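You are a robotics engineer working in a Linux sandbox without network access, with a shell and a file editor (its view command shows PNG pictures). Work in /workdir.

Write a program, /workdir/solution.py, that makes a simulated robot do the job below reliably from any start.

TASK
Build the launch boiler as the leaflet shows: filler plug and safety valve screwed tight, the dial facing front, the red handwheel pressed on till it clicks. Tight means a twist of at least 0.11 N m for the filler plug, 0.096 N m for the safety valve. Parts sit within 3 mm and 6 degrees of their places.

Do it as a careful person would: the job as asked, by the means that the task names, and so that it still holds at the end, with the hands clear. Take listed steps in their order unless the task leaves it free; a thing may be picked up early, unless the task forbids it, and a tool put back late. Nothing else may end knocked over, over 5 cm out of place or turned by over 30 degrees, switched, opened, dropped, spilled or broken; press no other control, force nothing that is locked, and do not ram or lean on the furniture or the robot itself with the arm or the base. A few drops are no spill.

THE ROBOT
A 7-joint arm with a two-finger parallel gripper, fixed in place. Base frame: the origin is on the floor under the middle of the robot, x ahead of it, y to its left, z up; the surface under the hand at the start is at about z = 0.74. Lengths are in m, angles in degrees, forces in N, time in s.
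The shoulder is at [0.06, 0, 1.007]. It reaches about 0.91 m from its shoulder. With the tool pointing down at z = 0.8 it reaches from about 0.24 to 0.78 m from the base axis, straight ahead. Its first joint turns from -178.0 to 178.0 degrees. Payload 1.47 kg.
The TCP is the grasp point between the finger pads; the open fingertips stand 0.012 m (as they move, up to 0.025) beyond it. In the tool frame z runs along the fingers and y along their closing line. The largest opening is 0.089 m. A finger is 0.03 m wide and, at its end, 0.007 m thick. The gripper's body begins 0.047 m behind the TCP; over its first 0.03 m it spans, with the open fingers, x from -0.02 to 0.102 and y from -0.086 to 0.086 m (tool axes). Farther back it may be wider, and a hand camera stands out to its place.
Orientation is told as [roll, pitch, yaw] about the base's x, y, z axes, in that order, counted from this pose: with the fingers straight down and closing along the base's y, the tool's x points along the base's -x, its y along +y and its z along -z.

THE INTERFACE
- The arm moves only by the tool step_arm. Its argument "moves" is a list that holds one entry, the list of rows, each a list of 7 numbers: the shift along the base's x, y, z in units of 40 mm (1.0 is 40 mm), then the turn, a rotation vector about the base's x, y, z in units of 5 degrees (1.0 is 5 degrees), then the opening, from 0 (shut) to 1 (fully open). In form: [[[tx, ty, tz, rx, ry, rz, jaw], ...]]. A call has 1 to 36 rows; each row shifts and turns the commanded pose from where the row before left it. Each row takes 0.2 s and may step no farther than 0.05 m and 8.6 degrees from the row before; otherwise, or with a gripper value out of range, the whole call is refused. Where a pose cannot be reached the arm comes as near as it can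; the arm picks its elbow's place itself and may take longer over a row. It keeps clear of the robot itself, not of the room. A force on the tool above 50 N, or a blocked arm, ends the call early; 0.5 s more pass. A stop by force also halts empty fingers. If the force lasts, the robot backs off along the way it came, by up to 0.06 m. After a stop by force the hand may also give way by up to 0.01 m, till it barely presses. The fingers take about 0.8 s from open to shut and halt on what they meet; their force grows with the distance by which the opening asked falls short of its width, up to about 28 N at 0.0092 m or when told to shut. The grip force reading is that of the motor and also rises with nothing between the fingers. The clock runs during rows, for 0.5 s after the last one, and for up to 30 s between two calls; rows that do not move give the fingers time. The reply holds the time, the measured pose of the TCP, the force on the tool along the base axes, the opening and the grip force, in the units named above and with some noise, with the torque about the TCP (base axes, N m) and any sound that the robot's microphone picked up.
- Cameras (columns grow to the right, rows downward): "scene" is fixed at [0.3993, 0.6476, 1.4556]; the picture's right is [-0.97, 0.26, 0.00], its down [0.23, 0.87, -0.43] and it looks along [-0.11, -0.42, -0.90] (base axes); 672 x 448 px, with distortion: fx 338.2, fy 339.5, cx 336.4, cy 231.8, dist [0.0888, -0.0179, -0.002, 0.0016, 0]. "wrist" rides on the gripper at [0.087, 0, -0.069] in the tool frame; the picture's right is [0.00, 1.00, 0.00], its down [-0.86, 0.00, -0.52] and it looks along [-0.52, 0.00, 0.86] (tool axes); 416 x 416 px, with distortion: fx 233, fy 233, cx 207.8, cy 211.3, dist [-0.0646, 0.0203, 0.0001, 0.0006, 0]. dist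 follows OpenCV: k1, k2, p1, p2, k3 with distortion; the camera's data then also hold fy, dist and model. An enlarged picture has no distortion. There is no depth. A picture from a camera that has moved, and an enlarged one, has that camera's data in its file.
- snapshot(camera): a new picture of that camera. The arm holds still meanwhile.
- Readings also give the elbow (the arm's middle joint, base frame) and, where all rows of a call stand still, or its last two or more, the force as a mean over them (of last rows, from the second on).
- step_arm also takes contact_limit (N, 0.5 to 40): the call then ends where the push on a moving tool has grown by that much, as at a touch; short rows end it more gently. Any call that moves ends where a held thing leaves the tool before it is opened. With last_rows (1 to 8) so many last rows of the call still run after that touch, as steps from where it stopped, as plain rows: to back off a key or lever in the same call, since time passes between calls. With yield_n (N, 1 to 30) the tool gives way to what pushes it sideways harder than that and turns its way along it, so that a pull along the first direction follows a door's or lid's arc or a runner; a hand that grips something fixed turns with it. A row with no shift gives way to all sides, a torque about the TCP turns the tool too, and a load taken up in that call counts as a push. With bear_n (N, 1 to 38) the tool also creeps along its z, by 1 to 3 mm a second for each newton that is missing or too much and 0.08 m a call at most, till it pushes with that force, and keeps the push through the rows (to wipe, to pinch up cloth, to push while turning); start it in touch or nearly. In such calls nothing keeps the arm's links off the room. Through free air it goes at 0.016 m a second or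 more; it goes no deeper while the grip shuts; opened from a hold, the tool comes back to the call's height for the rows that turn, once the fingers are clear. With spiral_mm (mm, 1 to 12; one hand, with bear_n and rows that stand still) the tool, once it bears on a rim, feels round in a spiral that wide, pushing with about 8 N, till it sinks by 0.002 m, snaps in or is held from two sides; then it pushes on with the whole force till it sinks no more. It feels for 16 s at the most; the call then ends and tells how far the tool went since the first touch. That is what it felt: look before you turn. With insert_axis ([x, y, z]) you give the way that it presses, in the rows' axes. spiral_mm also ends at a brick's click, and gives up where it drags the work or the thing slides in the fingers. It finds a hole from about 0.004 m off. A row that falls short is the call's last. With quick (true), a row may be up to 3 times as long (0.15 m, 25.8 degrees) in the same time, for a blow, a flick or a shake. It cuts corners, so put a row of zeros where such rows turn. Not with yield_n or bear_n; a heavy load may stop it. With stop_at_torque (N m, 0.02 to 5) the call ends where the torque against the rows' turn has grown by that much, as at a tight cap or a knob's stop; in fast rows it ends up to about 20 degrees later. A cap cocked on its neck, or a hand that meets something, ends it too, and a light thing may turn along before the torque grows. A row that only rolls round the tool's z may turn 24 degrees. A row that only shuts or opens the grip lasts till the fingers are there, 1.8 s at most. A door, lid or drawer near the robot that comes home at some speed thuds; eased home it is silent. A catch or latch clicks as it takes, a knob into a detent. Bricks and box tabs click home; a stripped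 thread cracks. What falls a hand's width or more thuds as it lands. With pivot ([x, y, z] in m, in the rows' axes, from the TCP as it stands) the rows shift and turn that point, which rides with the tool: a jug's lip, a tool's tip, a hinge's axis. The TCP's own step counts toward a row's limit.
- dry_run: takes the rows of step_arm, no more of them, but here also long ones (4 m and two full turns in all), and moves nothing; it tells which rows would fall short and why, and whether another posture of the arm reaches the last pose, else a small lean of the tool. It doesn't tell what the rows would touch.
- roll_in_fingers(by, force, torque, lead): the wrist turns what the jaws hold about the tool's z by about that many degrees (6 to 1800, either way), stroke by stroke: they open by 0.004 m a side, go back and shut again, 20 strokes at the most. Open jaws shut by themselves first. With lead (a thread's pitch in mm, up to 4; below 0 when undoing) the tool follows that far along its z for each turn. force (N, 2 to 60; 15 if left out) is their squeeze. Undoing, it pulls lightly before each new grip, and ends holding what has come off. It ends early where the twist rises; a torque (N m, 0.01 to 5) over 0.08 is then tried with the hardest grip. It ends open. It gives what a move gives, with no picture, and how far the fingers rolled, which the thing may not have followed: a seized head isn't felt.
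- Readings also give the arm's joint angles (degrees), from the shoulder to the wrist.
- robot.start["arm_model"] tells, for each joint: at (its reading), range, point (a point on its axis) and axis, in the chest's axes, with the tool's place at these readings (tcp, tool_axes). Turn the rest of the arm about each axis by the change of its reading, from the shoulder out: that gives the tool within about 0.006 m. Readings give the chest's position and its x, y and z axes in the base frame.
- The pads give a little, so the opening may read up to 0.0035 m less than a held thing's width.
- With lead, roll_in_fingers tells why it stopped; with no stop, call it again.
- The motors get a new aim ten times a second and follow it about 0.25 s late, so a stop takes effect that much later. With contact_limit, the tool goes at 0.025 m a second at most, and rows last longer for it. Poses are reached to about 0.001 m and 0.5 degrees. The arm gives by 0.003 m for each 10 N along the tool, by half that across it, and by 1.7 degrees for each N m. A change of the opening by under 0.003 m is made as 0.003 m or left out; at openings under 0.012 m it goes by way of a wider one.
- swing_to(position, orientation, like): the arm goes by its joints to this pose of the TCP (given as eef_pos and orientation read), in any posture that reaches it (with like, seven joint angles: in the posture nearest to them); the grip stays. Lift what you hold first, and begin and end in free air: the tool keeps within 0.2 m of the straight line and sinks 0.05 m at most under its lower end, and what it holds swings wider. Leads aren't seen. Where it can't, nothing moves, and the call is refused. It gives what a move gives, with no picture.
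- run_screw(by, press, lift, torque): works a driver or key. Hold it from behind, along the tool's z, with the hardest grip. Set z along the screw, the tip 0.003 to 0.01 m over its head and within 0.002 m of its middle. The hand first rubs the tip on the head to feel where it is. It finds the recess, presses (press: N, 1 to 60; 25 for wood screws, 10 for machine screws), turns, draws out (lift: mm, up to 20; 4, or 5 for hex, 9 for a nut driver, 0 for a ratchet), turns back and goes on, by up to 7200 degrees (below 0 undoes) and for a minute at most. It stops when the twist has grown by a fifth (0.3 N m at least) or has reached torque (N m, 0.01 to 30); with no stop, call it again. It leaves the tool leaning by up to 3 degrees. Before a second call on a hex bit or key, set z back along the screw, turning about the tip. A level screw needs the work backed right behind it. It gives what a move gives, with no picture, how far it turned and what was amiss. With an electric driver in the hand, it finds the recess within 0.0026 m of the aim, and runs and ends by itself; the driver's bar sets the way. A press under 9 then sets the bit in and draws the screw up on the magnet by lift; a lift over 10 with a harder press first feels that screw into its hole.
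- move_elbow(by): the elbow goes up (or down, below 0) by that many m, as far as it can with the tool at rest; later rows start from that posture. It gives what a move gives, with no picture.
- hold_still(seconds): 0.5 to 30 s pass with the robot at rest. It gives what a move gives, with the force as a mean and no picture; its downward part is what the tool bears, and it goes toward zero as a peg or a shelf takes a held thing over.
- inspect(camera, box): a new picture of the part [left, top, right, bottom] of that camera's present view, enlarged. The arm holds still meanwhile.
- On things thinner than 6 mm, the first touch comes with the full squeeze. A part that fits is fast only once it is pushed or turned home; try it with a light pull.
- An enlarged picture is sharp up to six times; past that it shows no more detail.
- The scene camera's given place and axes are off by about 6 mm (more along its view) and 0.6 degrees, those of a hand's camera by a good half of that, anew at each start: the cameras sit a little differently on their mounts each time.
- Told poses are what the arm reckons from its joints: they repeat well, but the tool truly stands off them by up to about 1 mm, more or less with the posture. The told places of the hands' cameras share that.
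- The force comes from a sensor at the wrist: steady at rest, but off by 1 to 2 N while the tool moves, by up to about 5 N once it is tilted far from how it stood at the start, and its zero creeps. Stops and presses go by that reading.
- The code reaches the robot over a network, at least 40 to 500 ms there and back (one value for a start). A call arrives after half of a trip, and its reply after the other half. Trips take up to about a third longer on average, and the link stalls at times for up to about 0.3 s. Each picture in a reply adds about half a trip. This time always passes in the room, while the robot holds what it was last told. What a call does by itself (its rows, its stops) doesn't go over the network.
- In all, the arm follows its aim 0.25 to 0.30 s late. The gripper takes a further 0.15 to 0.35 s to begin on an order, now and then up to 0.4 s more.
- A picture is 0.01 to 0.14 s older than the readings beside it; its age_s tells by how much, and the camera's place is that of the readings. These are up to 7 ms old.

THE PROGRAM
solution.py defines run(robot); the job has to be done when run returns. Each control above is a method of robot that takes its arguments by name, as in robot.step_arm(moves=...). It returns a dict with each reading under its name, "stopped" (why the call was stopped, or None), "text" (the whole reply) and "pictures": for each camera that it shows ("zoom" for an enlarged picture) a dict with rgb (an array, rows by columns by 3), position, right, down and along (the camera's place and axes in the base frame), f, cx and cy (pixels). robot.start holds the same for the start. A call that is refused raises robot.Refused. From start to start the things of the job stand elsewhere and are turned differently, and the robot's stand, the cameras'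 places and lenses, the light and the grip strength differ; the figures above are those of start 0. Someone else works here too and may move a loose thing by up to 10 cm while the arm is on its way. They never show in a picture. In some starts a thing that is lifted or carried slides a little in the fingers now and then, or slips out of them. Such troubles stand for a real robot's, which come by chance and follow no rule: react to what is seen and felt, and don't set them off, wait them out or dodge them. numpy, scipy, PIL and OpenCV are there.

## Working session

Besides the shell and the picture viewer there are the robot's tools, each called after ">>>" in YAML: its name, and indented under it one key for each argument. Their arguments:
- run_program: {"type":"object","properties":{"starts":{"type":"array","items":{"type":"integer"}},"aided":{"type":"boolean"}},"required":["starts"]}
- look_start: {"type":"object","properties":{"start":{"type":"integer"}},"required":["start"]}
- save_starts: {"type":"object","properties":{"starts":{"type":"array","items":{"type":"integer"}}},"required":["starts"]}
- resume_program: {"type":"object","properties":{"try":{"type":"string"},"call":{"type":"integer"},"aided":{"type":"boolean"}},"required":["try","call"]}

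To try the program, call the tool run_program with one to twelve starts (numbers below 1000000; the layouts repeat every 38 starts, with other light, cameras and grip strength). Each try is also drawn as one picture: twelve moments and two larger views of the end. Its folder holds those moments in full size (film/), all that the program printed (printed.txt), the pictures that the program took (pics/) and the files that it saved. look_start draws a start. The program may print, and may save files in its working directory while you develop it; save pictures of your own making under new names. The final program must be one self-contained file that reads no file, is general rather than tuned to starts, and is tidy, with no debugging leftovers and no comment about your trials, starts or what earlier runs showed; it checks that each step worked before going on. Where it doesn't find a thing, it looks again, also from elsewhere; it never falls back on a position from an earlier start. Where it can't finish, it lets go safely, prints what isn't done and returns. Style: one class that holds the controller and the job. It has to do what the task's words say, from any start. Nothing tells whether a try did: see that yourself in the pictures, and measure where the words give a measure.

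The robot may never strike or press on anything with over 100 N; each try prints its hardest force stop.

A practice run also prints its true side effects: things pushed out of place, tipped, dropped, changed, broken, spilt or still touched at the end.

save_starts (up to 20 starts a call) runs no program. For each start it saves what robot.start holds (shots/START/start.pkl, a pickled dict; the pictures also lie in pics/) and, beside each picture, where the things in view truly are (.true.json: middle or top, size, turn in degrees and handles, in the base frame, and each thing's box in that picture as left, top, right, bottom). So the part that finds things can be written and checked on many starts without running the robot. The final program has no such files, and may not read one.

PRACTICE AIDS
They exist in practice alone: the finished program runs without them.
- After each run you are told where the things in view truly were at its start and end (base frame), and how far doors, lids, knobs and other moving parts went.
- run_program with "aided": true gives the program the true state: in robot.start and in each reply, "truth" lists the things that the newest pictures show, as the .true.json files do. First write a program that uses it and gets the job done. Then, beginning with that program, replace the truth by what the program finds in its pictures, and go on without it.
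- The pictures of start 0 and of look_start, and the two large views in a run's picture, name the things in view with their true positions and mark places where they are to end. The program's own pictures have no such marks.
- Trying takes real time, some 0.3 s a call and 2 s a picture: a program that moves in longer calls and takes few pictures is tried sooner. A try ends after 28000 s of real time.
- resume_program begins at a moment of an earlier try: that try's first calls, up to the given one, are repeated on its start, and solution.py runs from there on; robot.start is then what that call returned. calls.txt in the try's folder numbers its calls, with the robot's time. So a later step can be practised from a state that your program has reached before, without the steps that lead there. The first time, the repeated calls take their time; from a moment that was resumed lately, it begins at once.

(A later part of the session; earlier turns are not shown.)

>>> run_program:
  starts: [115,116,117,118,119,121,131,133,134,145,146,149]

```text
start 115: the program ran to its end; ended at 1846 s after 779 calls; force stops 0; side effects: none; picture: runs/020_start115/film.png
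truly, at the start (base frame, m): spirit burner middle [0.291, 0.315, 0.764], turned -167.0 degrees; ceramic wick middle [0.399, 0.124, 0.76], turned -135.0 degrees; black boiler saddle middle [0.533, 0.175, 0.781], turned -90.0 degrees; pierced side shield middle [0.39, 0.26, 0.777], turned -90.0 degrees; ceramic wick middle [0.276, 0.239, 0.746], turned 91.0 degrees; black boiler saddle middle [0.533, 0.233, 0.781], turned -90.0 degrees; pierced side shield middle [0.442, 0.26, 0.777], turned -90.0 degrees; copper boiler barrel middle [0.347, -0.027, 0.793], turned -90.0 degrees; brass steam dome middle [0.388, -0.352, 0.773], turned 54.0 degrees; pressure dial middle [0.47, -0.283, 0.778], turned -90.0 degrees; black funnel middle [0.587, -0.209, 0.792], turned 37.0 degrees; copper funnel top middle [0.581, -0.148, 0.762], turned -84.0 degrees; oil separator middle [0.327, 0.138, 0.783], turned 125.0 degrees; black separator top middle [0.586, -0.058, 0.765], turned -59.0 degrees; copper exhaust bend middle [0.327, -0.28, 0.777], turned -90.0 degrees; filler plug middle [0.47, -0.22, 0.765], turned -90.0 degrees
truly, at the end (base frame, m): spirit burner middle [0.493, 0.017, 0.776], turned 90.0 degrees; ceramic wick middle [0.493, -0.006, 0.79], turned -135.0 degrees; black boiler saddle middle [0.493, -0.045, 0.793], turned -90.0 degrees; pierced side shield middle [0.493, -0.077, 0.797], turned -89.0 degrees; ceramic wick middle [0.492, 0.042, 0.79], turned 69.0 degrees; black boiler saddle middle [0.493, 0.079, 0.793], turned -90.0 degrees; pierced side shield middle [0.524, 0.017, 0.789], turned 90.0 degrees; copper boiler barrel middle [0.347, -0.027, 0.793], turned -90.0 degrees; brass steam dome middle [0.388, -0.352, 0.773], turned 54.0 degrees; pressure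 dial middle [0.47, -0.283, 0.778], turned -90.0 degrees; black funnel middle [0.587, -0.209, 0.792], turned 37.0 degrees; copper funnel top middle [0.581, -0.148, 0.762], turned -84.0 degrees; oil separator middle [0.327, 0.138, 0.783], turned 126.0 degrees; black separator top middle [0.586, -0.058, 0.765], turned -59.0 degrees; copper exhaust bend middle [0.327, -0.28, 0.777], turned -90.0 degrees; filler plug middle [0.47, -0.22, 0.765], turned -90.0 degrees
stopped in row 18: the held thing left the tool; the commanded pose is now the measured one; the shield 2 slipped out of the fingers x2; the fingers missed the shield 2 x9; the shield 2 could not be put in its place; not done: shield 2, barrel, plug, valve, dome, dial, wheel, separator, separator top, bend, funnel, funnel top 779

start 116: the program ran to its end; ended at 2218 s after 1076 calls; force stops 0; side effects: none; picture: runs/020_start116/film.png
truly, at the start (base frame, m): spirit burner middle [0.12, 0.479, 0.76], turned 150.0 degrees; ceramic wick middle [0.214, 0.436, 0.76], turned 126.0 degrees; black boiler saddle middle [0.324, 0.642, 0.781], turned -45.0 degrees; pierced side shield middle [0.163, 0.601, 0.777], turned -45.0 degrees; ceramic wick middle [0.274, 0.595, 0.76], turned 35.0 degrees; black boiler saddle middle [0.283, 0.683, 0.781], turned -45.0 degrees; pierced side shield middle [0.199, 0.638, 0.777], turned -45.0 degrees; copper boiler barrel middle [0.335, 0.367, 0.793], turned -45.0 degrees; brass steam dome middle [0.79, 0.337, 0.754], turned 120.0 degrees; pressure dial middle [0.603, 0.274, 0.778], turned -45.0 degrees; black funnel middle [0.53, 0.204, 0.792], turned 81.0 degrees; copper funnel top middle [0.598, 0.358, 0.762], turned 155.0 degrees; oil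 separator middle [0.262, 0.757, 0.783], turned -49.0 degrees; black separator top middle [0.45, 0.23, 0.765], turned 179.0 degrees; copper exhaust bend middle [0.5, 0.175, 0.777], turned -45.0 degrees; filler plug middle [0.559, 0.318, 0.765], turned -45.0 degrees
truly, at the end (base frame, m): spirit burner middle [0.407, 0.502, 0.776], turned 135.0 degrees; ceramic wick middle [0.39, 0.519, 0.79], turned 156.0 degrees; black boiler saddle middle [0.451, 0.458, 0.793], turned -45.0 degrees; pierced side shield middle [0.385, 0.48, 0.789], turned -45.0 degrees; ceramic wick middle [0.424, 0.485, 0.79], turned 5.0 degrees; black boiler saddle middle [0.363, 0.546, 0.793], turned 135.0 degrees; copper boiler barrel middle [0.417, 0.492, 0.835], turned -45.0 degrees; brass steam dome middle [0.44, 0.469, 0.879], turned -88.0 degrees; pressure dial middle [0.348, 0.559, 0.881], turned -45.0 degrees; black funnel middle [0.47, 0.439, 0.898], turned 124.0 degrees; copper funnel top middle [0.47, 0.439, 0.94], turned -86.0 degrees; oil separator middle [0.517, 0.392, 0.795], turned -58.0 degrees; black separator top middle [0.517, 0.392, 0.832], turned -85.0 degrees; copper exhaust bend middle [0.503, 0.405, 0.861], turned -45.0 degrees; filler plug middle [0.377, 0.532, 0.868], turned 134.0 degrees; safety valve middle [0.409, 0.499, 0.873], turned -37.0 degrees
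the fingers missed the wheel x4; the boiler is built 1076

start 117: the program ran to its end; ended at 2078 s after 1037 calls; force stops 0; side effects: none; picture: runs/020_start117/film.png
truly, at the start (base frame, m): spirit burner middle [0.053, 0.493, 0.764], turned -135.0 degrees; ceramic wick middle [0.051, 0.55, 0.76], turned -178.0 degrees; black boiler saddle middle [0.289, 0.607, 0.781], turned -45.0 degrees; pierced side shield middle [0.127, 0.566, 0.777], turned -45.0 degrees; ceramic wick middle [0.221, 0.681, 0.76], turned -88.0 degrees; black boiler saddle middle [0.247, 0.648, 0.781], turned -45.0 degrees; pierced side shield middle [0.164, 0.602, 0.777], turned -45.0 degrees; copper boiler barrel middle [0.3, 0.332, 0.793], turned -45.0 degrees; brass steam dome middle [0.607, 0.051, 0.755], turned 45.0 degrees; pressure dial middle [0.544, 0.238, 0.778], turned -170.0 degrees; black funnel middle [0.434, 0.264, 0.792], turned -164.0 degrees; copper funnel top middle [0.684, 0.376, 0.75], turned 144.0 degrees; oil separator middle [0.173, 0.724, 0.783], turned -121.0 degrees; black separator top middle [0.403, 0.204, 0.765], turned 135.0 degrees; copper exhaust bend middle [0.465, 0.139, 0.777], turned -45.0 degrees; filler plug middle [0.523, 0.283, 0.765], turned -45.0 degrees
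truly, at the end (base frame, m): spirit burner middle [0.372, 0.467, 0.776], turned -45.0 degrees; ceramic wick middle [0.355, 0.483, 0.79], turned -163.0 degrees; black boiler saddle middle [0.416, 0.423, 0.793], turned -45.0 degrees; pierced side shield middle [0.35, 0.445, 0.789], turned -45.0 degrees; black boiler saddle middle [0.328, 0.511, 0.793], turned -45.0 degrees; pierced side shield middle [0.394, 0.489, 0.789], turned -45.0 degrees; copper boiler barrel middle [0.382, 0.457, 0.835], turned -45.0 degrees; brass steam dome middle [0.405, 0.434, 0.879], turned -67.0 degrees; pressure dial middle [0.314, 0.525, 0.881], turned -44.0 degrees; black funnel middle [0.436, 0.404, 0.898], turned 142.0 degrees; copper funnel top middle [0.436, 0.403, 0.94], turned -33.0 degrees; oil separator middle [0.483, 0.357, 0.795], turned 88.0 degrees; black separator top middle [0.483, 0.357, 0.832], turned 82.0 degrees; copper exhaust bend middle [0.469, 0.371, 0.861], turned -44.0 degrees; filler plug middle [0.342, 0.497, 0.868], turned 150.0 degrees; safety valve middle [0.375, 0.464, 0.873], turned 129.0 degrees
the wheel is no longer there; the boiler is built 1037

start 118: the program ran to its end; ended at 2014 s after 1044 calls; force stops 0; side effects: none; picture: runs/020_start118/film.png
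truly, at the start (base frame, m): spirit burner middle [0.25, 0.39, 0.764], turned -31.0 degrees; ceramic wick middle [0.301, 0.336, 0.76], turned 132.0 degrees; black boiler saddle middle [0.43, 0.536, 0.781], turned -45.0 degrees; pierced side shield middle [0.269, 0.495, 0.777], turned -45.0 degrees; ceramic wick middle [0.372, 0.395, 0.76], turned -34.0 degrees; black boiler saddle middle [0.389, 0.577, 0.781], turned -45.0 degrees; pierced side shield middle [0.305, 0.532, 0.777], turned -45.0 degrees; copper boiler barrel middle [0.442, 0.261, 0.793], turned -45.0 degrees; brass steam dome middle [0.851, 0.097, 0.754], turned 42.0 degrees; pressure dial middle [0.709, 0.168, 0.778], turned -45.0 degrees; black funnel middle [0.628, 0.429, 0.792], turned -168.0 degrees; copper funnel top middle [0.71, 0.384, 0.752], turned 130.0 degrees; oil separator middle [0.361, 0.638, 0.783], turned 82.0 degrees; black separator top middle [0.783, 0.261, 0.765], turned 114.0 degrees; copper exhaust bend middle [0.606, 0.069, 0.777], turned -45.0 degrees; filler plug middle [0.665, 0.212, 0.765], turned -45.0 degrees
truly, at the end (base frame, m): spirit burner middle [0.514, 0.395, 0.776], turned 135.0 degrees; black boiler saddle middle [0.558, 0.352, 0.793], turned -45.0 degrees; pierced side shield middle [0.492, 0.374, 0.789], turned 135.0 degrees; black boiler saddle middle [0.47, 0.439, 0.793], turned -45.0 degrees; pierced side shield middle [0.535, 0.418, 0.789], turned 135.0 degrees; copper boiler barrel middle [0.524, 0.385, 0.835], turned -45.0 degrees; brass steam dome middle [0.548, 0.362, 0.879], turned 144.0 degrees; pressure dial middle [0.456, 0.453, 0.881], turned -45.0 degrees; black funnel middle [0.578, 0.332, 0.898], turned -138.0 degrees; copper funnel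 top middle [0.578, 0.331, 0.94], turned -176.0 degrees; oil separator middle [0.624, 0.285, 0.795], turned -66.0 degrees; black separator top middle [0.624, 0.285, 0.832], turned 119.0 degrees; copper exhaust bend middle [0.61, 0.299, 0.861], turned -46.0 degrees; filler plug middle [0.484, 0.425, 0.868], turned 136.0 degrees; safety valve middle [0.517, 0.392, 0.874], turned -155.0 degrees; red handwheel middle [0.548, 0.362, 0.896], turned 62.0 degrees
the boiler is built 1044

start 119: the program ran to its end; ended at 2402 s after 1091 calls; force stops 0; side effects: none; picture: runs/020_start119/film.png
truly, at the start (base frame, m): spirit burner middle [0.063, 0.645, 0.76], turned -114.0 degrees; ceramic wick middle [0.313, 0.764, 0.748], turned 75.0 degrees; black boiler saddle middle [0.324, 0.642, 0.781], turned -45.0 degrees; pierced side shield middle [0.163, 0.601, 0.777], turned -45.0 degrees; ceramic wick middle [0.126, 0.542, 0.76], turned -134.0 degrees; black boiler saddle middle [0.283, 0.683, 0.781], turned -45.0 degrees; pierced side shield middle [0.199, 0.638, 0.777], turned -45.0 degrees; copper boiler barrel middle [0.335, 0.367, 0.793], turned -45.0 degrees; brass steam dome middle [0.564, 0.22, 0.773], turned 125.0 degrees; pressure dial middle [0.603, 0.274, 0.778], turned -45.0 degrees; black funnel middle [0.618, 0.362, 0.792], turned -90.0 degrees; copper funnel top middle [0.715, 0.415, 0.75], turned -5.0 degrees; oil separator middle [0.205, 0.75, 0.783], turned -74.0 degrees; black separator top middle [0.585, 0.491, 0.759], turned -124.0 degrees; copper exhaust bend middle [0.5, 0.175, 0.777], turned -45.0 degrees; filler plug middle [0.526, 0.299, 0.763], turned 120.0 degrees
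truly, at the end (base frame, m): spirit burner middle [0.407, 0.502, 0.776], turned 135.0 degrees; ceramic wick middle [0.39, 0.519, 0.79], turned -31.0 degrees; black boiler saddle middle [0.451, 0.458, 0.793], turned -45.0 degrees; pierced side shield middle [0.385, 0.48, 0.789], turned 135.0 degrees; ceramic wick middle [0.423, 0.485, 0.79], turned 166.0 degrees; black boiler saddle middle [0.363, 0.546, 0.793], turned -45.0 degrees; pierced side shield middle [0.429, 0.524, 0.789], turned 135.0 degrees; copper boiler barrel middle [0.418, 0.492, 0.835], turned -45.0 degrees; brass steam dome middle [0.441, 0.469, 0.879], turned -86.0 degrees; pressure dial middle [0.349, 0.559, 0.881], turned -45.0 degrees; black funnel middle [0.472, 0.439, 0.898], turned -30.0 degrees; copper funnel top middle [0.472, 0.439, 0.94], turned 49.0 degrees; oil separator middle [0.518, 0.392, 0.795], turned -60.0 degrees; black separator top middle [0.518, 0.392, 0.832], turned -53.0 degrees; copper exhaust bend middle [0.504, 0.406, 0.861], turned -46.0 degrees; filler plug middle [0.377, 0.532, 0.868], turned -125.0 degrees
the wick 1 is no longer there; no place to look from; the boiler is built 1091

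start 121: the program ran to its end; ended at 2089 s after 1064 calls; force stops 0; side effects: none; picture: runs/020_start121/film.png
truly, at the start (base frame, m): spirit burner middle [0.309, 0.279, 0.764], turned 163.0 degrees; ceramic wick middle [0.334, 0.172, 0.76], turned -55.0 degrees; black boiler saddle middle [0.533, 0.225, 0.781], turned -90.0 degrees; pierced side shield middle [0.39, 0.31, 0.777], turned -90.0 degrees; ceramic wick middle [0.612, 0.349, 0.748], turned 89.0 degrees; black boiler saddle middle [0.533, 0.283, 0.781], turned -90.0 degrees; pierced side shield middle [0.442, 0.31, 0.777], turned -90.0 degrees; copper boiler barrel middle [0.347, 0.023, 0.793], turned -90.0 degrees; brass steam dome middle [0.375, -0.262, 0.773], turned 146.0 degrees; pressure dial middle [0.47, -0.233, 0.778], turned -90.0 degrees; black funnel middle [0.557, -0.157, 0.792], turned -40.0 degrees; copper funnel top middle [0.587, -0.225, 0.762], turned -61.0 degrees; oil separator middle [0.56, 0.443, 0.759], turned 164.0 degrees; black separator top middle [0.315, -0.155, 0.765], turned 137.0 degrees; copper exhaust bend middle [0.327, -0.23, 0.777], turned -90.0 degrees; filler plug middle [0.501, -0.147, 0.763], turned -51.0 degrees
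truly, at the end (base frame, m): spirit burner middle [0.493, 0.067, 0.776], turned -90.0 degrees; ceramic wick middle [0.493, 0.042, 0.79], turned -129.0 degrees; black boiler saddle middle [0.494, 0.005, 0.793], turned -90.0 degrees; pierced side shield middle [0.462, 0.067, 0.789], turned -90.0 degrees; ceramic wick middle [0.493, 0.09, 0.79], turned 177.0 degrees; black boiler saddle middle [0.493, 0.129, 0.793], turned -90.0 degrees; copper boiler barrel middle [0.494, 0.052, 0.835], turned -89.0 degrees; brass steam dome middle [0.494, 0.019, 0.879], turned -71.0 degrees; pressure dial middle [0.493, 0.148, 0.881], turned -90.0 degrees; black funnel middle [0.494, -0.023, 0.898], turned 169.0 degrees; copper funnel top middle [0.494, -0.023, 0.94], turned 77.0 degrees; oil separator middle [0.494, -0.089, 0.795], turned 82.0 degrees; black separator top middle [0.494, -0.089, 0.832], turned 145.0 degrees; copper exhaust bend middle [0.494, -0.07, 0.861], turned -91.0 degrees; filler plug middle [0.493, 0.109, 0.868], turned -121.0 degrees; safety valve middle [0.494, 0.063, 0.873], turned 15.0 degrees
the fingers met something on the way to the shield 2; the fingers met something on the way to the plug x3; the boiler is built 1064

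start 131: the program ran to its end; ended at 2242 s after 1016 calls; force stops 0; side effects: none; picture: runs/020_start131/film.png
truly, at the start (base frame, m): spirit burner middle [0.158, 0.541, 0.755], turned -137.0 degrees; ceramic wick middle [0.27, 0.269, 0.748], turned 135.0 degrees; black boiler saddle middle [0.395, 0.501, 0.781], turned -45.0 degrees; pierced side shield middle [0.233, 0.46, 0.777], turned -45.0 degrees; ceramic wick middle [0.106, 0.447, 0.76], turned 139.0 degrees; black boiler saddle middle [0.354, 0.542, 0.781], turned -45.0 degrees; pierced side shield middle [0.27, 0.496, 0.777], turned -45.0 degrees; copper boiler barrel middle [0.406, 0.226, 0.793], turned -45.0 degrees; brass steam dome middle [0.794, 0.118, 0.773], turned -176.0 degrees; pressure dial middle [0.674, 0.132, 0.778], turned -45.0 degrees; black funnel middle [0.694, 0.274, 0.792], turned -49.0 degrees; copper funnel top middle [0.594, 0.389, 0.762], turned -149.0 degrees; oil separator middle [0.255, 0.332, 0.783], turned 103.0 degrees; black separator top middle [0.619, 0.088, 0.765], turned -73.0 degrees; copper exhaust bend middle [0.571, 0.033, 0.777], turned -45.0 degrees; filler plug middle [0.663, 0.159, 0.763], turned 60.0 degrees
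truly, at the end (base frame, m): spirit burner middle [0.478, 0.361, 0.776], turned 135.0 degrees; black boiler saddle middle [0.522, 0.317, 0.793], turned -45.0 degrees; pierced side shield middle [0.456, 0.339, 0.789], turned 135.0 degrees; black boiler saddle middle [0.434, 0.405, 0.793], turned -45.0 degrees; pierced side shield middle [0.5, 0.383, 0.789], turned 135.0 degrees; copper boiler barrel middle [0.487, 0.351, 0.835], turned -45.0 degrees; brass steam dome middle [0.51, 0.328, 0.879], turned -33.0 degrees; pressure dial middle [0.419, 0.418, 0.881], turned -45.0 degrees; black funnel middle [0.541, 0.298, 0.898], turned 131.0 degrees; copper funnel top middle [0.541, 0.298, 0.94], turned -73.0 degrees; oil separator middle [0.588, 0.25, 0.795], turned -132.0 degrees; black separator top middle [0.588, 0.25, 0.832], turned -148.0 degrees; copper exhaust bend middle [0.574, 0.265, 0.861], turned -46.0 degrees; filler plug middle [0.447, 0.39, 0.868], turned -97.0 degrees; safety valve middle [0.48, 0.358, 0.873], turned -165.0 degrees; red handwheel middle [0.51, 0.328, 0.896], turned 95.0 degrees
the boiler is built 1016

start 133: the program ran to its end; ended at 2239 s after 981 calls; force stops 0; side effects: none; picture: runs/020_start133/film.png
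truly, at the start (base frame, m): spirit burner middle [0.217, 0.424, 0.764], turned -155.0 degrees; ceramic wick middle [0.245, 0.63, 0.76], turned 21.0 degrees; black boiler saddle middle [0.359, 0.607, 0.781], turned -45.0 degrees; pierced side shield middle [0.198, 0.566, 0.777], turned -45.0 degrees; ceramic wick middle [0.177, 0.645, 0.76], turned -155.0 degrees; black boiler saddle middle [0.318, 0.648, 0.781], turned -45.0 degrees; pierced side shield middle [0.235, 0.602, 0.777], turned -45.0 degrees; copper boiler barrel middle [0.371, 0.332, 0.793], turned -45.0 degrees; brass steam dome middle [0.587, 0.143, 0.773], turned 3.0 degrees; pressure dial middle [0.639, 0.238, 0.778], turned -45.0 degrees; black funnel middle [0.616, 0.425, 0.792], turned -104.0 degrees; copper funnel top middle [0.475, 0.225, 0.762], turned 121.0 degrees; oil separator middle [0.231, 0.699, 0.783], turned 98.0 degrees; black separator top middle [0.707, 0.33, 0.765], turned -58.0 degrees; copper exhaust bend middle [0.535, 0.139, 0.777], turned -45.0 degrees; filler plug middle [0.594, 0.283, 0.765], turned -45.0 degrees
truly, at the end (base frame, m): spirit burner middle [0.443, 0.467, 0.776], turned 135.0 degrees; black boiler saddle middle [0.487, 0.422, 0.793], turned -45.0 degrees; pierced side shield middle [0.421, 0.445, 0.789], turned 135.0 degrees; black boiler saddle middle [0.399, 0.51, 0.793], turned -45.0 degrees; pierced side shield middle [0.465, 0.488, 0.789], turned 135.0 degrees; copper boiler barrel middle [0.453, 0.456, 0.835], turned -45.0 degrees; brass steam dome middle [0.476, 0.433, 0.879], turned 85.0 degrees; pressure dial middle [0.385, 0.523, 0.881], turned -44.0 degrees; black funnel middle [0.507, 0.403, 0.898], turned -138.0 degrees; copper funnel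 top middle [0.507, 0.403, 0.94], turned 78.0 degrees; oil separator middle [0.553, 0.356, 0.795], turned 74.0 degrees; black separator top middle [0.553, 0.356, 0.832], turned 64.0 degrees; copper exhaust bend middle [0.539, 0.37, 0.861], turned -45.0 degrees; filler plug middle [0.413, 0.496, 0.868], turned 137.0 degrees; safety valve middle [0.446, 0.463, 0.873], turned 81.0 degrees; red handwheel middle [0.476, 0.433, 0.896], turned 5.0 degrees
the boiler is built 981

start 134: the program ran to its end; ended at 2154 s after 1052 calls; force stops 0; side effects: none; picture: runs/020_start134/film.png
truly, at the start (base frame, m): spirit burner middle [0.103, 0.503, 0.764], turned -123.0 degrees; ceramic wick middle [0.15, 0.389, 0.748], turned -72.0 degrees; black boiler saddle middle [0.359, 0.536, 0.781], turned -45.0 degrees; pierced side shield middle [0.198, 0.495, 0.777], turned -45.0 degrees; ceramic wick middle [0.32, 0.471, 0.76], turned 142.0 degrees; black boiler saddle middle [0.318, 0.577, 0.781], turned -45.0 degrees; pierced side shield middle [0.235, 0.532, 0.777], turned -45.0 degrees; copper boiler barrel middle [0.371, 0.261, 0.793], turned -45.0 degrees; brass steam dome middle [0.855, 0.194, 0.754], turned 130.0 degrees; pressure dial middle [0.629, 0.185, 0.778], turned 51.0 degrees; black funnel middle [0.598, 0.373, 0.792], turned 49.0 degrees; copper funnel top middle [0.666, 0.221, 0.762], turned -53.0 degrees; oil separator middle [0.286, 0.648, 0.783], turned -123.0 degrees; black separator top middle [0.727, 0.279, 0.759], turned 75.0 degrees; copper exhaust bend middle [0.535, 0.069, 0.777], turned -45.0 degrees; filler plug middle [0.594, 0.212, 0.765], turned -45.0 degrees
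truly, at the end (base frame, m): spirit burner middle [0.443, 0.396, 0.776], turned 135.0 degrees; black boiler saddle middle [0.487, 0.352, 0.793], turned -45.0 degrees; pierced side shield middle [0.421, 0.374, 0.789], turned 135.0 degrees; black boiler saddle middle [0.399, 0.44, 0.793], turned -45.0 degrees; pierced side shield middle [0.464, 0.418, 0.789], turned 135.0 degrees; copper boiler barrel middle [0.453, 0.386, 0.835], turned -44.0 degrees; brass steam dome middle [0.477, 0.363, 0.879], turned 146.0 degrees; pressure dial middle [0.385, 0.453, 0.881], turned -45.0 degrees; black funnel middle [0.507, 0.333, 0.898], turned -142.0 degrees; copper funnel top middle [0.508, 0.332, 0.94], turned -159.0 degrees; oil separator middle [0.553, 0.285, 0.795], turned 29.0 degrees; black separator top middle [0.553, 0.285, 0.832], turned 128.0 degrees; copper exhaust bend middle [0.54, 0.299, 0.861], turned -47.0 degrees; filler plug middle [0.413, 0.425, 0.868], turned 166.0 degrees; safety valve middle [0.446, 0.393, 0.874], turned 142.0 degrees; red handwheel middle [0.477, 0.363, 0.896], turned 38.0 degrees
the funnel slipped out of the fingers; the boiler is built 1052

start 145: the program ran to its end; ended at 806 s after 371 calls; force stops 0; side effects: none; picture: runs/020_start145/film.png
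truly, at the start (base frame, m): spirit burner middle [0.393, 0.263, 0.764], turned -154.0 degrees; ceramic wick middle [0.482, 0.213, 0.76], turned 60.0 degrees; black boiler saddle middle [0.633, 0.275, 0.781], turned -90.0 degrees; pierced side shield middle [0.49, 0.36, 0.777], turned -90.0 degrees; ceramic wick middle [0.706, 0.449, 0.748], turned 41.0 degrees; black boiler saddle middle [0.633, 0.333, 0.781], turned -90.0 degrees; pierced side shield middle [0.542, 0.36, 0.777], turned -90.0 degrees; copper boiler barrel middle [0.447, 0.073, 0.793], turned -90.0 degrees; brass steam dome middle [0.746, -0.242, 0.754], turned -83.0 degrees; pressure dial middle [0.57, -0.183, 0.778], turned -90.0 degrees; black funnel middle [0.752, -0.183, 0.753], turned 84.0 degrees; copper funnel top middle [0.681, 0.059, 0.762], turned -14.0 degrees; oil separator middle [0.412, 0.497, 0.758], turned 180.0 degrees; black separator top middle [0.379, -0.081, 0.759], turned -107.0 degrees; copper exhaust bend middle [0.427, -0.18, 0.777], turned -90.0 degrees; filler plug middle [0.57, -0.12, 0.765], turned -90.0 degrees
truly, at the end (base frame, m): spirit burner middle [0.593, 0.117, 0.776], turned 90.0 degrees; black boiler saddle middle [0.633, 0.275, 0.781], turned -90.0 degrees; pierced side shield middle [0.49, 0.36, 0.777], turned -90.0 degrees; ceramic wick middle [0.706, 0.449, 0.748], turned 41.0 degrees; black boiler saddle middle [0.633, 0.333, 0.781], turned -90.0 degrees; pierced side shield middle [0.542, 0.36, 0.777], turned -90.0 degrees; copper boiler barrel middle [0.447, 0.073, 0.793], turned -90.0 degrees; brass steam dome middle [0.746, -0.242, 0.754], turned -83.0 degrees; pressure dial middle [0.57, -0.183, 0.778], turned -90.0 degrees; black funnel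 middle [0.752, -0.183, 0.753], turned 84.0 degrees; copper funnel top middle [0.681, 0.059, 0.762], turned -14.0 degrees; oil separator middle [0.412, 0.497, 0.758], turned 180.0 degrees; black separator top middle [0.379, -0.081, 0.759], turned -107.0 degrees; copper exhaust bend middle [0.427, -0.18, 0.777], turned -90.0 degrees; filler plug middle [0.57, -0.12, 0.765], turned -90.0 degrees; safety valve middle [0.489, -0.095, 0.76], turned 59.0 degrees
the fingers missed the wick 1 x14; the wick 1 could not be put in its place; not done: wick 1, wick 2, saddle 1, saddle 2, shield 1, shield 2, barrel, plug, valve, dome, dial, wheel, separator, separator top, bend, funnel, funnel top 371

start 146: the program ran to its end; ended at 2396 s after 1122 calls; force stops 0; side effects: none; picture: runs/020_start146/film.png
truly, at the start (base frame, m): spirit burner middle [0.249, 0.725, 0.764], turned -103.0 degrees; ceramic wick middle [0.124, 0.702, 0.746], turned -135.0 degrees; black boiler saddle middle [0.289, 0.607, 0.781], turned -45.0 degrees; pierced side shield middle [0.127, 0.566, 0.777], turned -45.0 degrees; ceramic wick middle [0.202, 0.455, 0.76], turned -86.0 degrees; black boiler saddle middle [0.247, 0.648, 0.781], turned -45.0 degrees; pierced side shield middle [0.164, 0.602, 0.777], turned -45.0 degrees; copper boiler barrel middle [0.3, 0.332, 0.793], turned -45.0 degrees; brass steam dome middle [0.564, 0.134, 0.773], turned 90.0 degrees; pressure dial middle [0.568, 0.238, 0.778], turned -45.0 degrees; black funnel middle [0.443, 0.257, 0.792], turned -124.0 degrees; copper funnel top middle [0.518, 0.216, 0.762], turned -92.0 degrees; oil separator middle [0.192, 0.658, 0.783], turned -164.0 degrees; black separator top middle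 [0.426, 0.106, 0.759], turned -34.0 degrees; copper exhaust bend middle [0.465, 0.139, 0.777], turned -45.0 degrees; filler plug middle [0.529, 0.32, 0.763], turned -10.0 degrees
truly, at the end (base frame, m): spirit burner middle [0.373, 0.467, 0.776], turned 135.0 degrees; black boiler saddle middle [0.416, 0.423, 0.793], turned -45.0 degrees; pierced side shield middle [0.35, 0.445, 0.789], turned 135.0 degrees; black boiler saddle middle [0.328, 0.51, 0.793], turned -45.0 degrees; pierced side shield middle [0.394, 0.489, 0.789], turned 135.0 degrees; copper boiler barrel middle [0.382, 0.456, 0.835], turned -45.0 degrees; brass steam dome middle [0.406, 0.433, 0.879], turned -118.0 degrees; pressure dial middle [0.314, 0.523, 0.881], turned -45.0 degrees; black funnel middle [0.436, 0.403, 0.898], turned 105.0 degrees; copper funnel top middle [0.436, 0.402, 0.94], turned 0.0 degrees; oil separator middle [0.482, 0.356, 0.795], turned 159.0 degrees; black separator top middle [0.483, 0.356, 0.832], turned 27.0 degrees; copper exhaust bend middle [0.469, 0.37, 0.861], turned -45.0 degrees; filler plug middle [0.342, 0.496, 0.868], turned 12.0 degrees; safety valve middle [0.375, 0.463, 0.873], turned 16.0 degrees; red handwheel middle [0.406, 0.433, 0.896], turned 94.0 degrees
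the arm did not get there: it fell short x2; the fingers met something on the way to the wick 1; the boiler is built 1122

start 149: the program ran to its end; ended at 1666 s after 795 calls; force stops 0; side effects: none; picture: runs/020_start149/film.png
truly, at the start (base frame, m): spirit burner middle [0.117, 0.445, 0.764], turned -105.0 degrees; ceramic wick middle [0.14, 0.509, 0.746], turned 47.0 degrees; black boiler saddle middle [0.395, 0.501, 0.781], turned -45.0 degrees; pierced side shield middle [0.233, 0.46, 0.777], turned -45.0 degrees; ceramic wick middle [0.383, 0.443, 0.76], turned 166.0 degrees; black boiler saddle middle [0.354, 0.542, 0.781], turned -45.0 degrees; pierced side shield middle [0.27, 0.496, 0.777], turned -45.0 degrees; copper boiler barrel middle [0.406, 0.226, 0.793], turned -45.0 degrees; brass steam dome middle [0.692, 0.008, 0.773], turned -92.0 degrees; pressure dial middle [0.674, 0.132, 0.778], turned -45.0 degrees; black funnel middle [0.762, 0.306, 0.753], turned 132.0 degrees; copper funnel top middle [0.614, 0.087, 0.762], turned 82.0 degrees; oil separator middle [0.411, 0.663, 0.758], turned 133.0 degrees; black separator top middle [0.519, 0.096, 0.765], turned 159.0 degrees; copper exhaust bend middle [0.571, 0.033, 0.777], turned -45.0 degrees; filler plug middle [0.629, 0.177, 0.765], turned -45.0 degrees
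truly, at the end (base frame, m): spirit burner middle [0.478, 0.361, 0.776], turned 135.0 degrees; ceramic wick middle [0.461, 0.377, 0.79], turned 79.0 degrees; black boiler saddle middle [0.522, 0.317, 0.793], turned -45.0 degrees; pierced side shield middle [0.233, 0.46, 0.777], turned -45.0 degrees; ceramic wick middle [0.496, 0.344, 0.79], turned 127.0 degrees; black boiler saddle middle [0.434, 0.405, 0.793], turned -45.0 degrees; pierced side shield middle [0.54, 0.296, 0.798], turned -20.0 degrees; copper boiler barrel middle [0.406, 0.226, 0.793], turned -45.0 degrees; brass steam dome middle [0.692, 0.008, 0.773], turned -92.0 degrees; pressure dial middle [0.674, 0.132, 0.778], turned -45.0 degrees; black funnel middle [0.762, 0.306, 0.753], turned 132.0 degrees; copper funnel top middle [0.614, 0.087, 0.762], turned 82.0 degrees; oil separator middle [0.411, 0.663, 0.758], turned 133.0 degrees; black separator top middle [0.519, 0.096, 0.765], turned 159.0 degrees; copper exhaust bend middle [0.571, 0.033, 0.777], turned -45.0 degrees; filler plug middle [0.629, 0.177, 0.765], turned -45.0 degrees
the arm did not get there: no clear way x6; the fingers missed the shield 1 x7; the shield 1 could not be put in its place; not done: shield 1, shield 2, barrel, plug, valve, dome, dial, wheel, separator, separator top, bend, funnel, funnel top 795
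```

```bash
cd /workdir && ls && wc -l src/*.py dev/*.py && ls runs | tail -20
```

```text
col.pkl
det_0.pkl
det_10.pkl
det_17.pkl
det_2.pkl
det_20.pkl
det_27.pkl
det_3.pkl
det_32.pkl
det_35.pkl
det_4.pkl
det_5.pkl
det_7.pkl
dev
dv.py
ed.py
fails1.pkl
lab.pkl
lens007.pkl
lens009.pkl
lg.sh
m1.py
m10.py
m11.py
m12.py
m13.py
m2.py
m3.py
m4.py
m5.py
m6.py
m7.py
m8.py
m9.py
mk.sh
mont.py
obs.pkl
off.py
pics
runs
shots
slips.py
solution.py
src
src_018
src_019
st.py
start0
t1.py
t10.py
t11.py
t12.py
t13.py
t14.py
t15.py
t16.py
t17.py
t18.py
t19.py
t2.py
t20.py
t21.py
t22.py
t23.py
t24.py
t25.py
t26.py
t27.py
t28.py
t29.py
t3.py
t30.py
t31.py
t4.py
t5.py
t6.py
t7.py
t8.py
t9.py
tab.py
tab2.py
v
   211 src/10_geometry.py
   196 src/20_kit.py
   167 src/25_robot.py
   191 src/30_vision.py
    73 src/35_finding.py
   240 src/37_search.py
  1014 src/50_control.py
    93 dev/base.py
    21 dev/e1.py
    41 dev/e2.py
    29 dev/e3.py
    26 dev/e4.py
    57 dev/keep.py
    24 dev/resume.py
     4 dev/run_all.py
    17 dev/run_close.py
     9 dev/run_survey.py
    35 dev/x1.py
    14 dev/x2.py
  2462 total
019_start107
019_start111
019_start76
019_start77
019_start80
019_start81
019_start93
019_start95
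020_start115
020_start116
020_start117
020_start118
020_start119
020_start121
020_start131
020_start133
020_start134
020_start145
020_start146
020_start149
```

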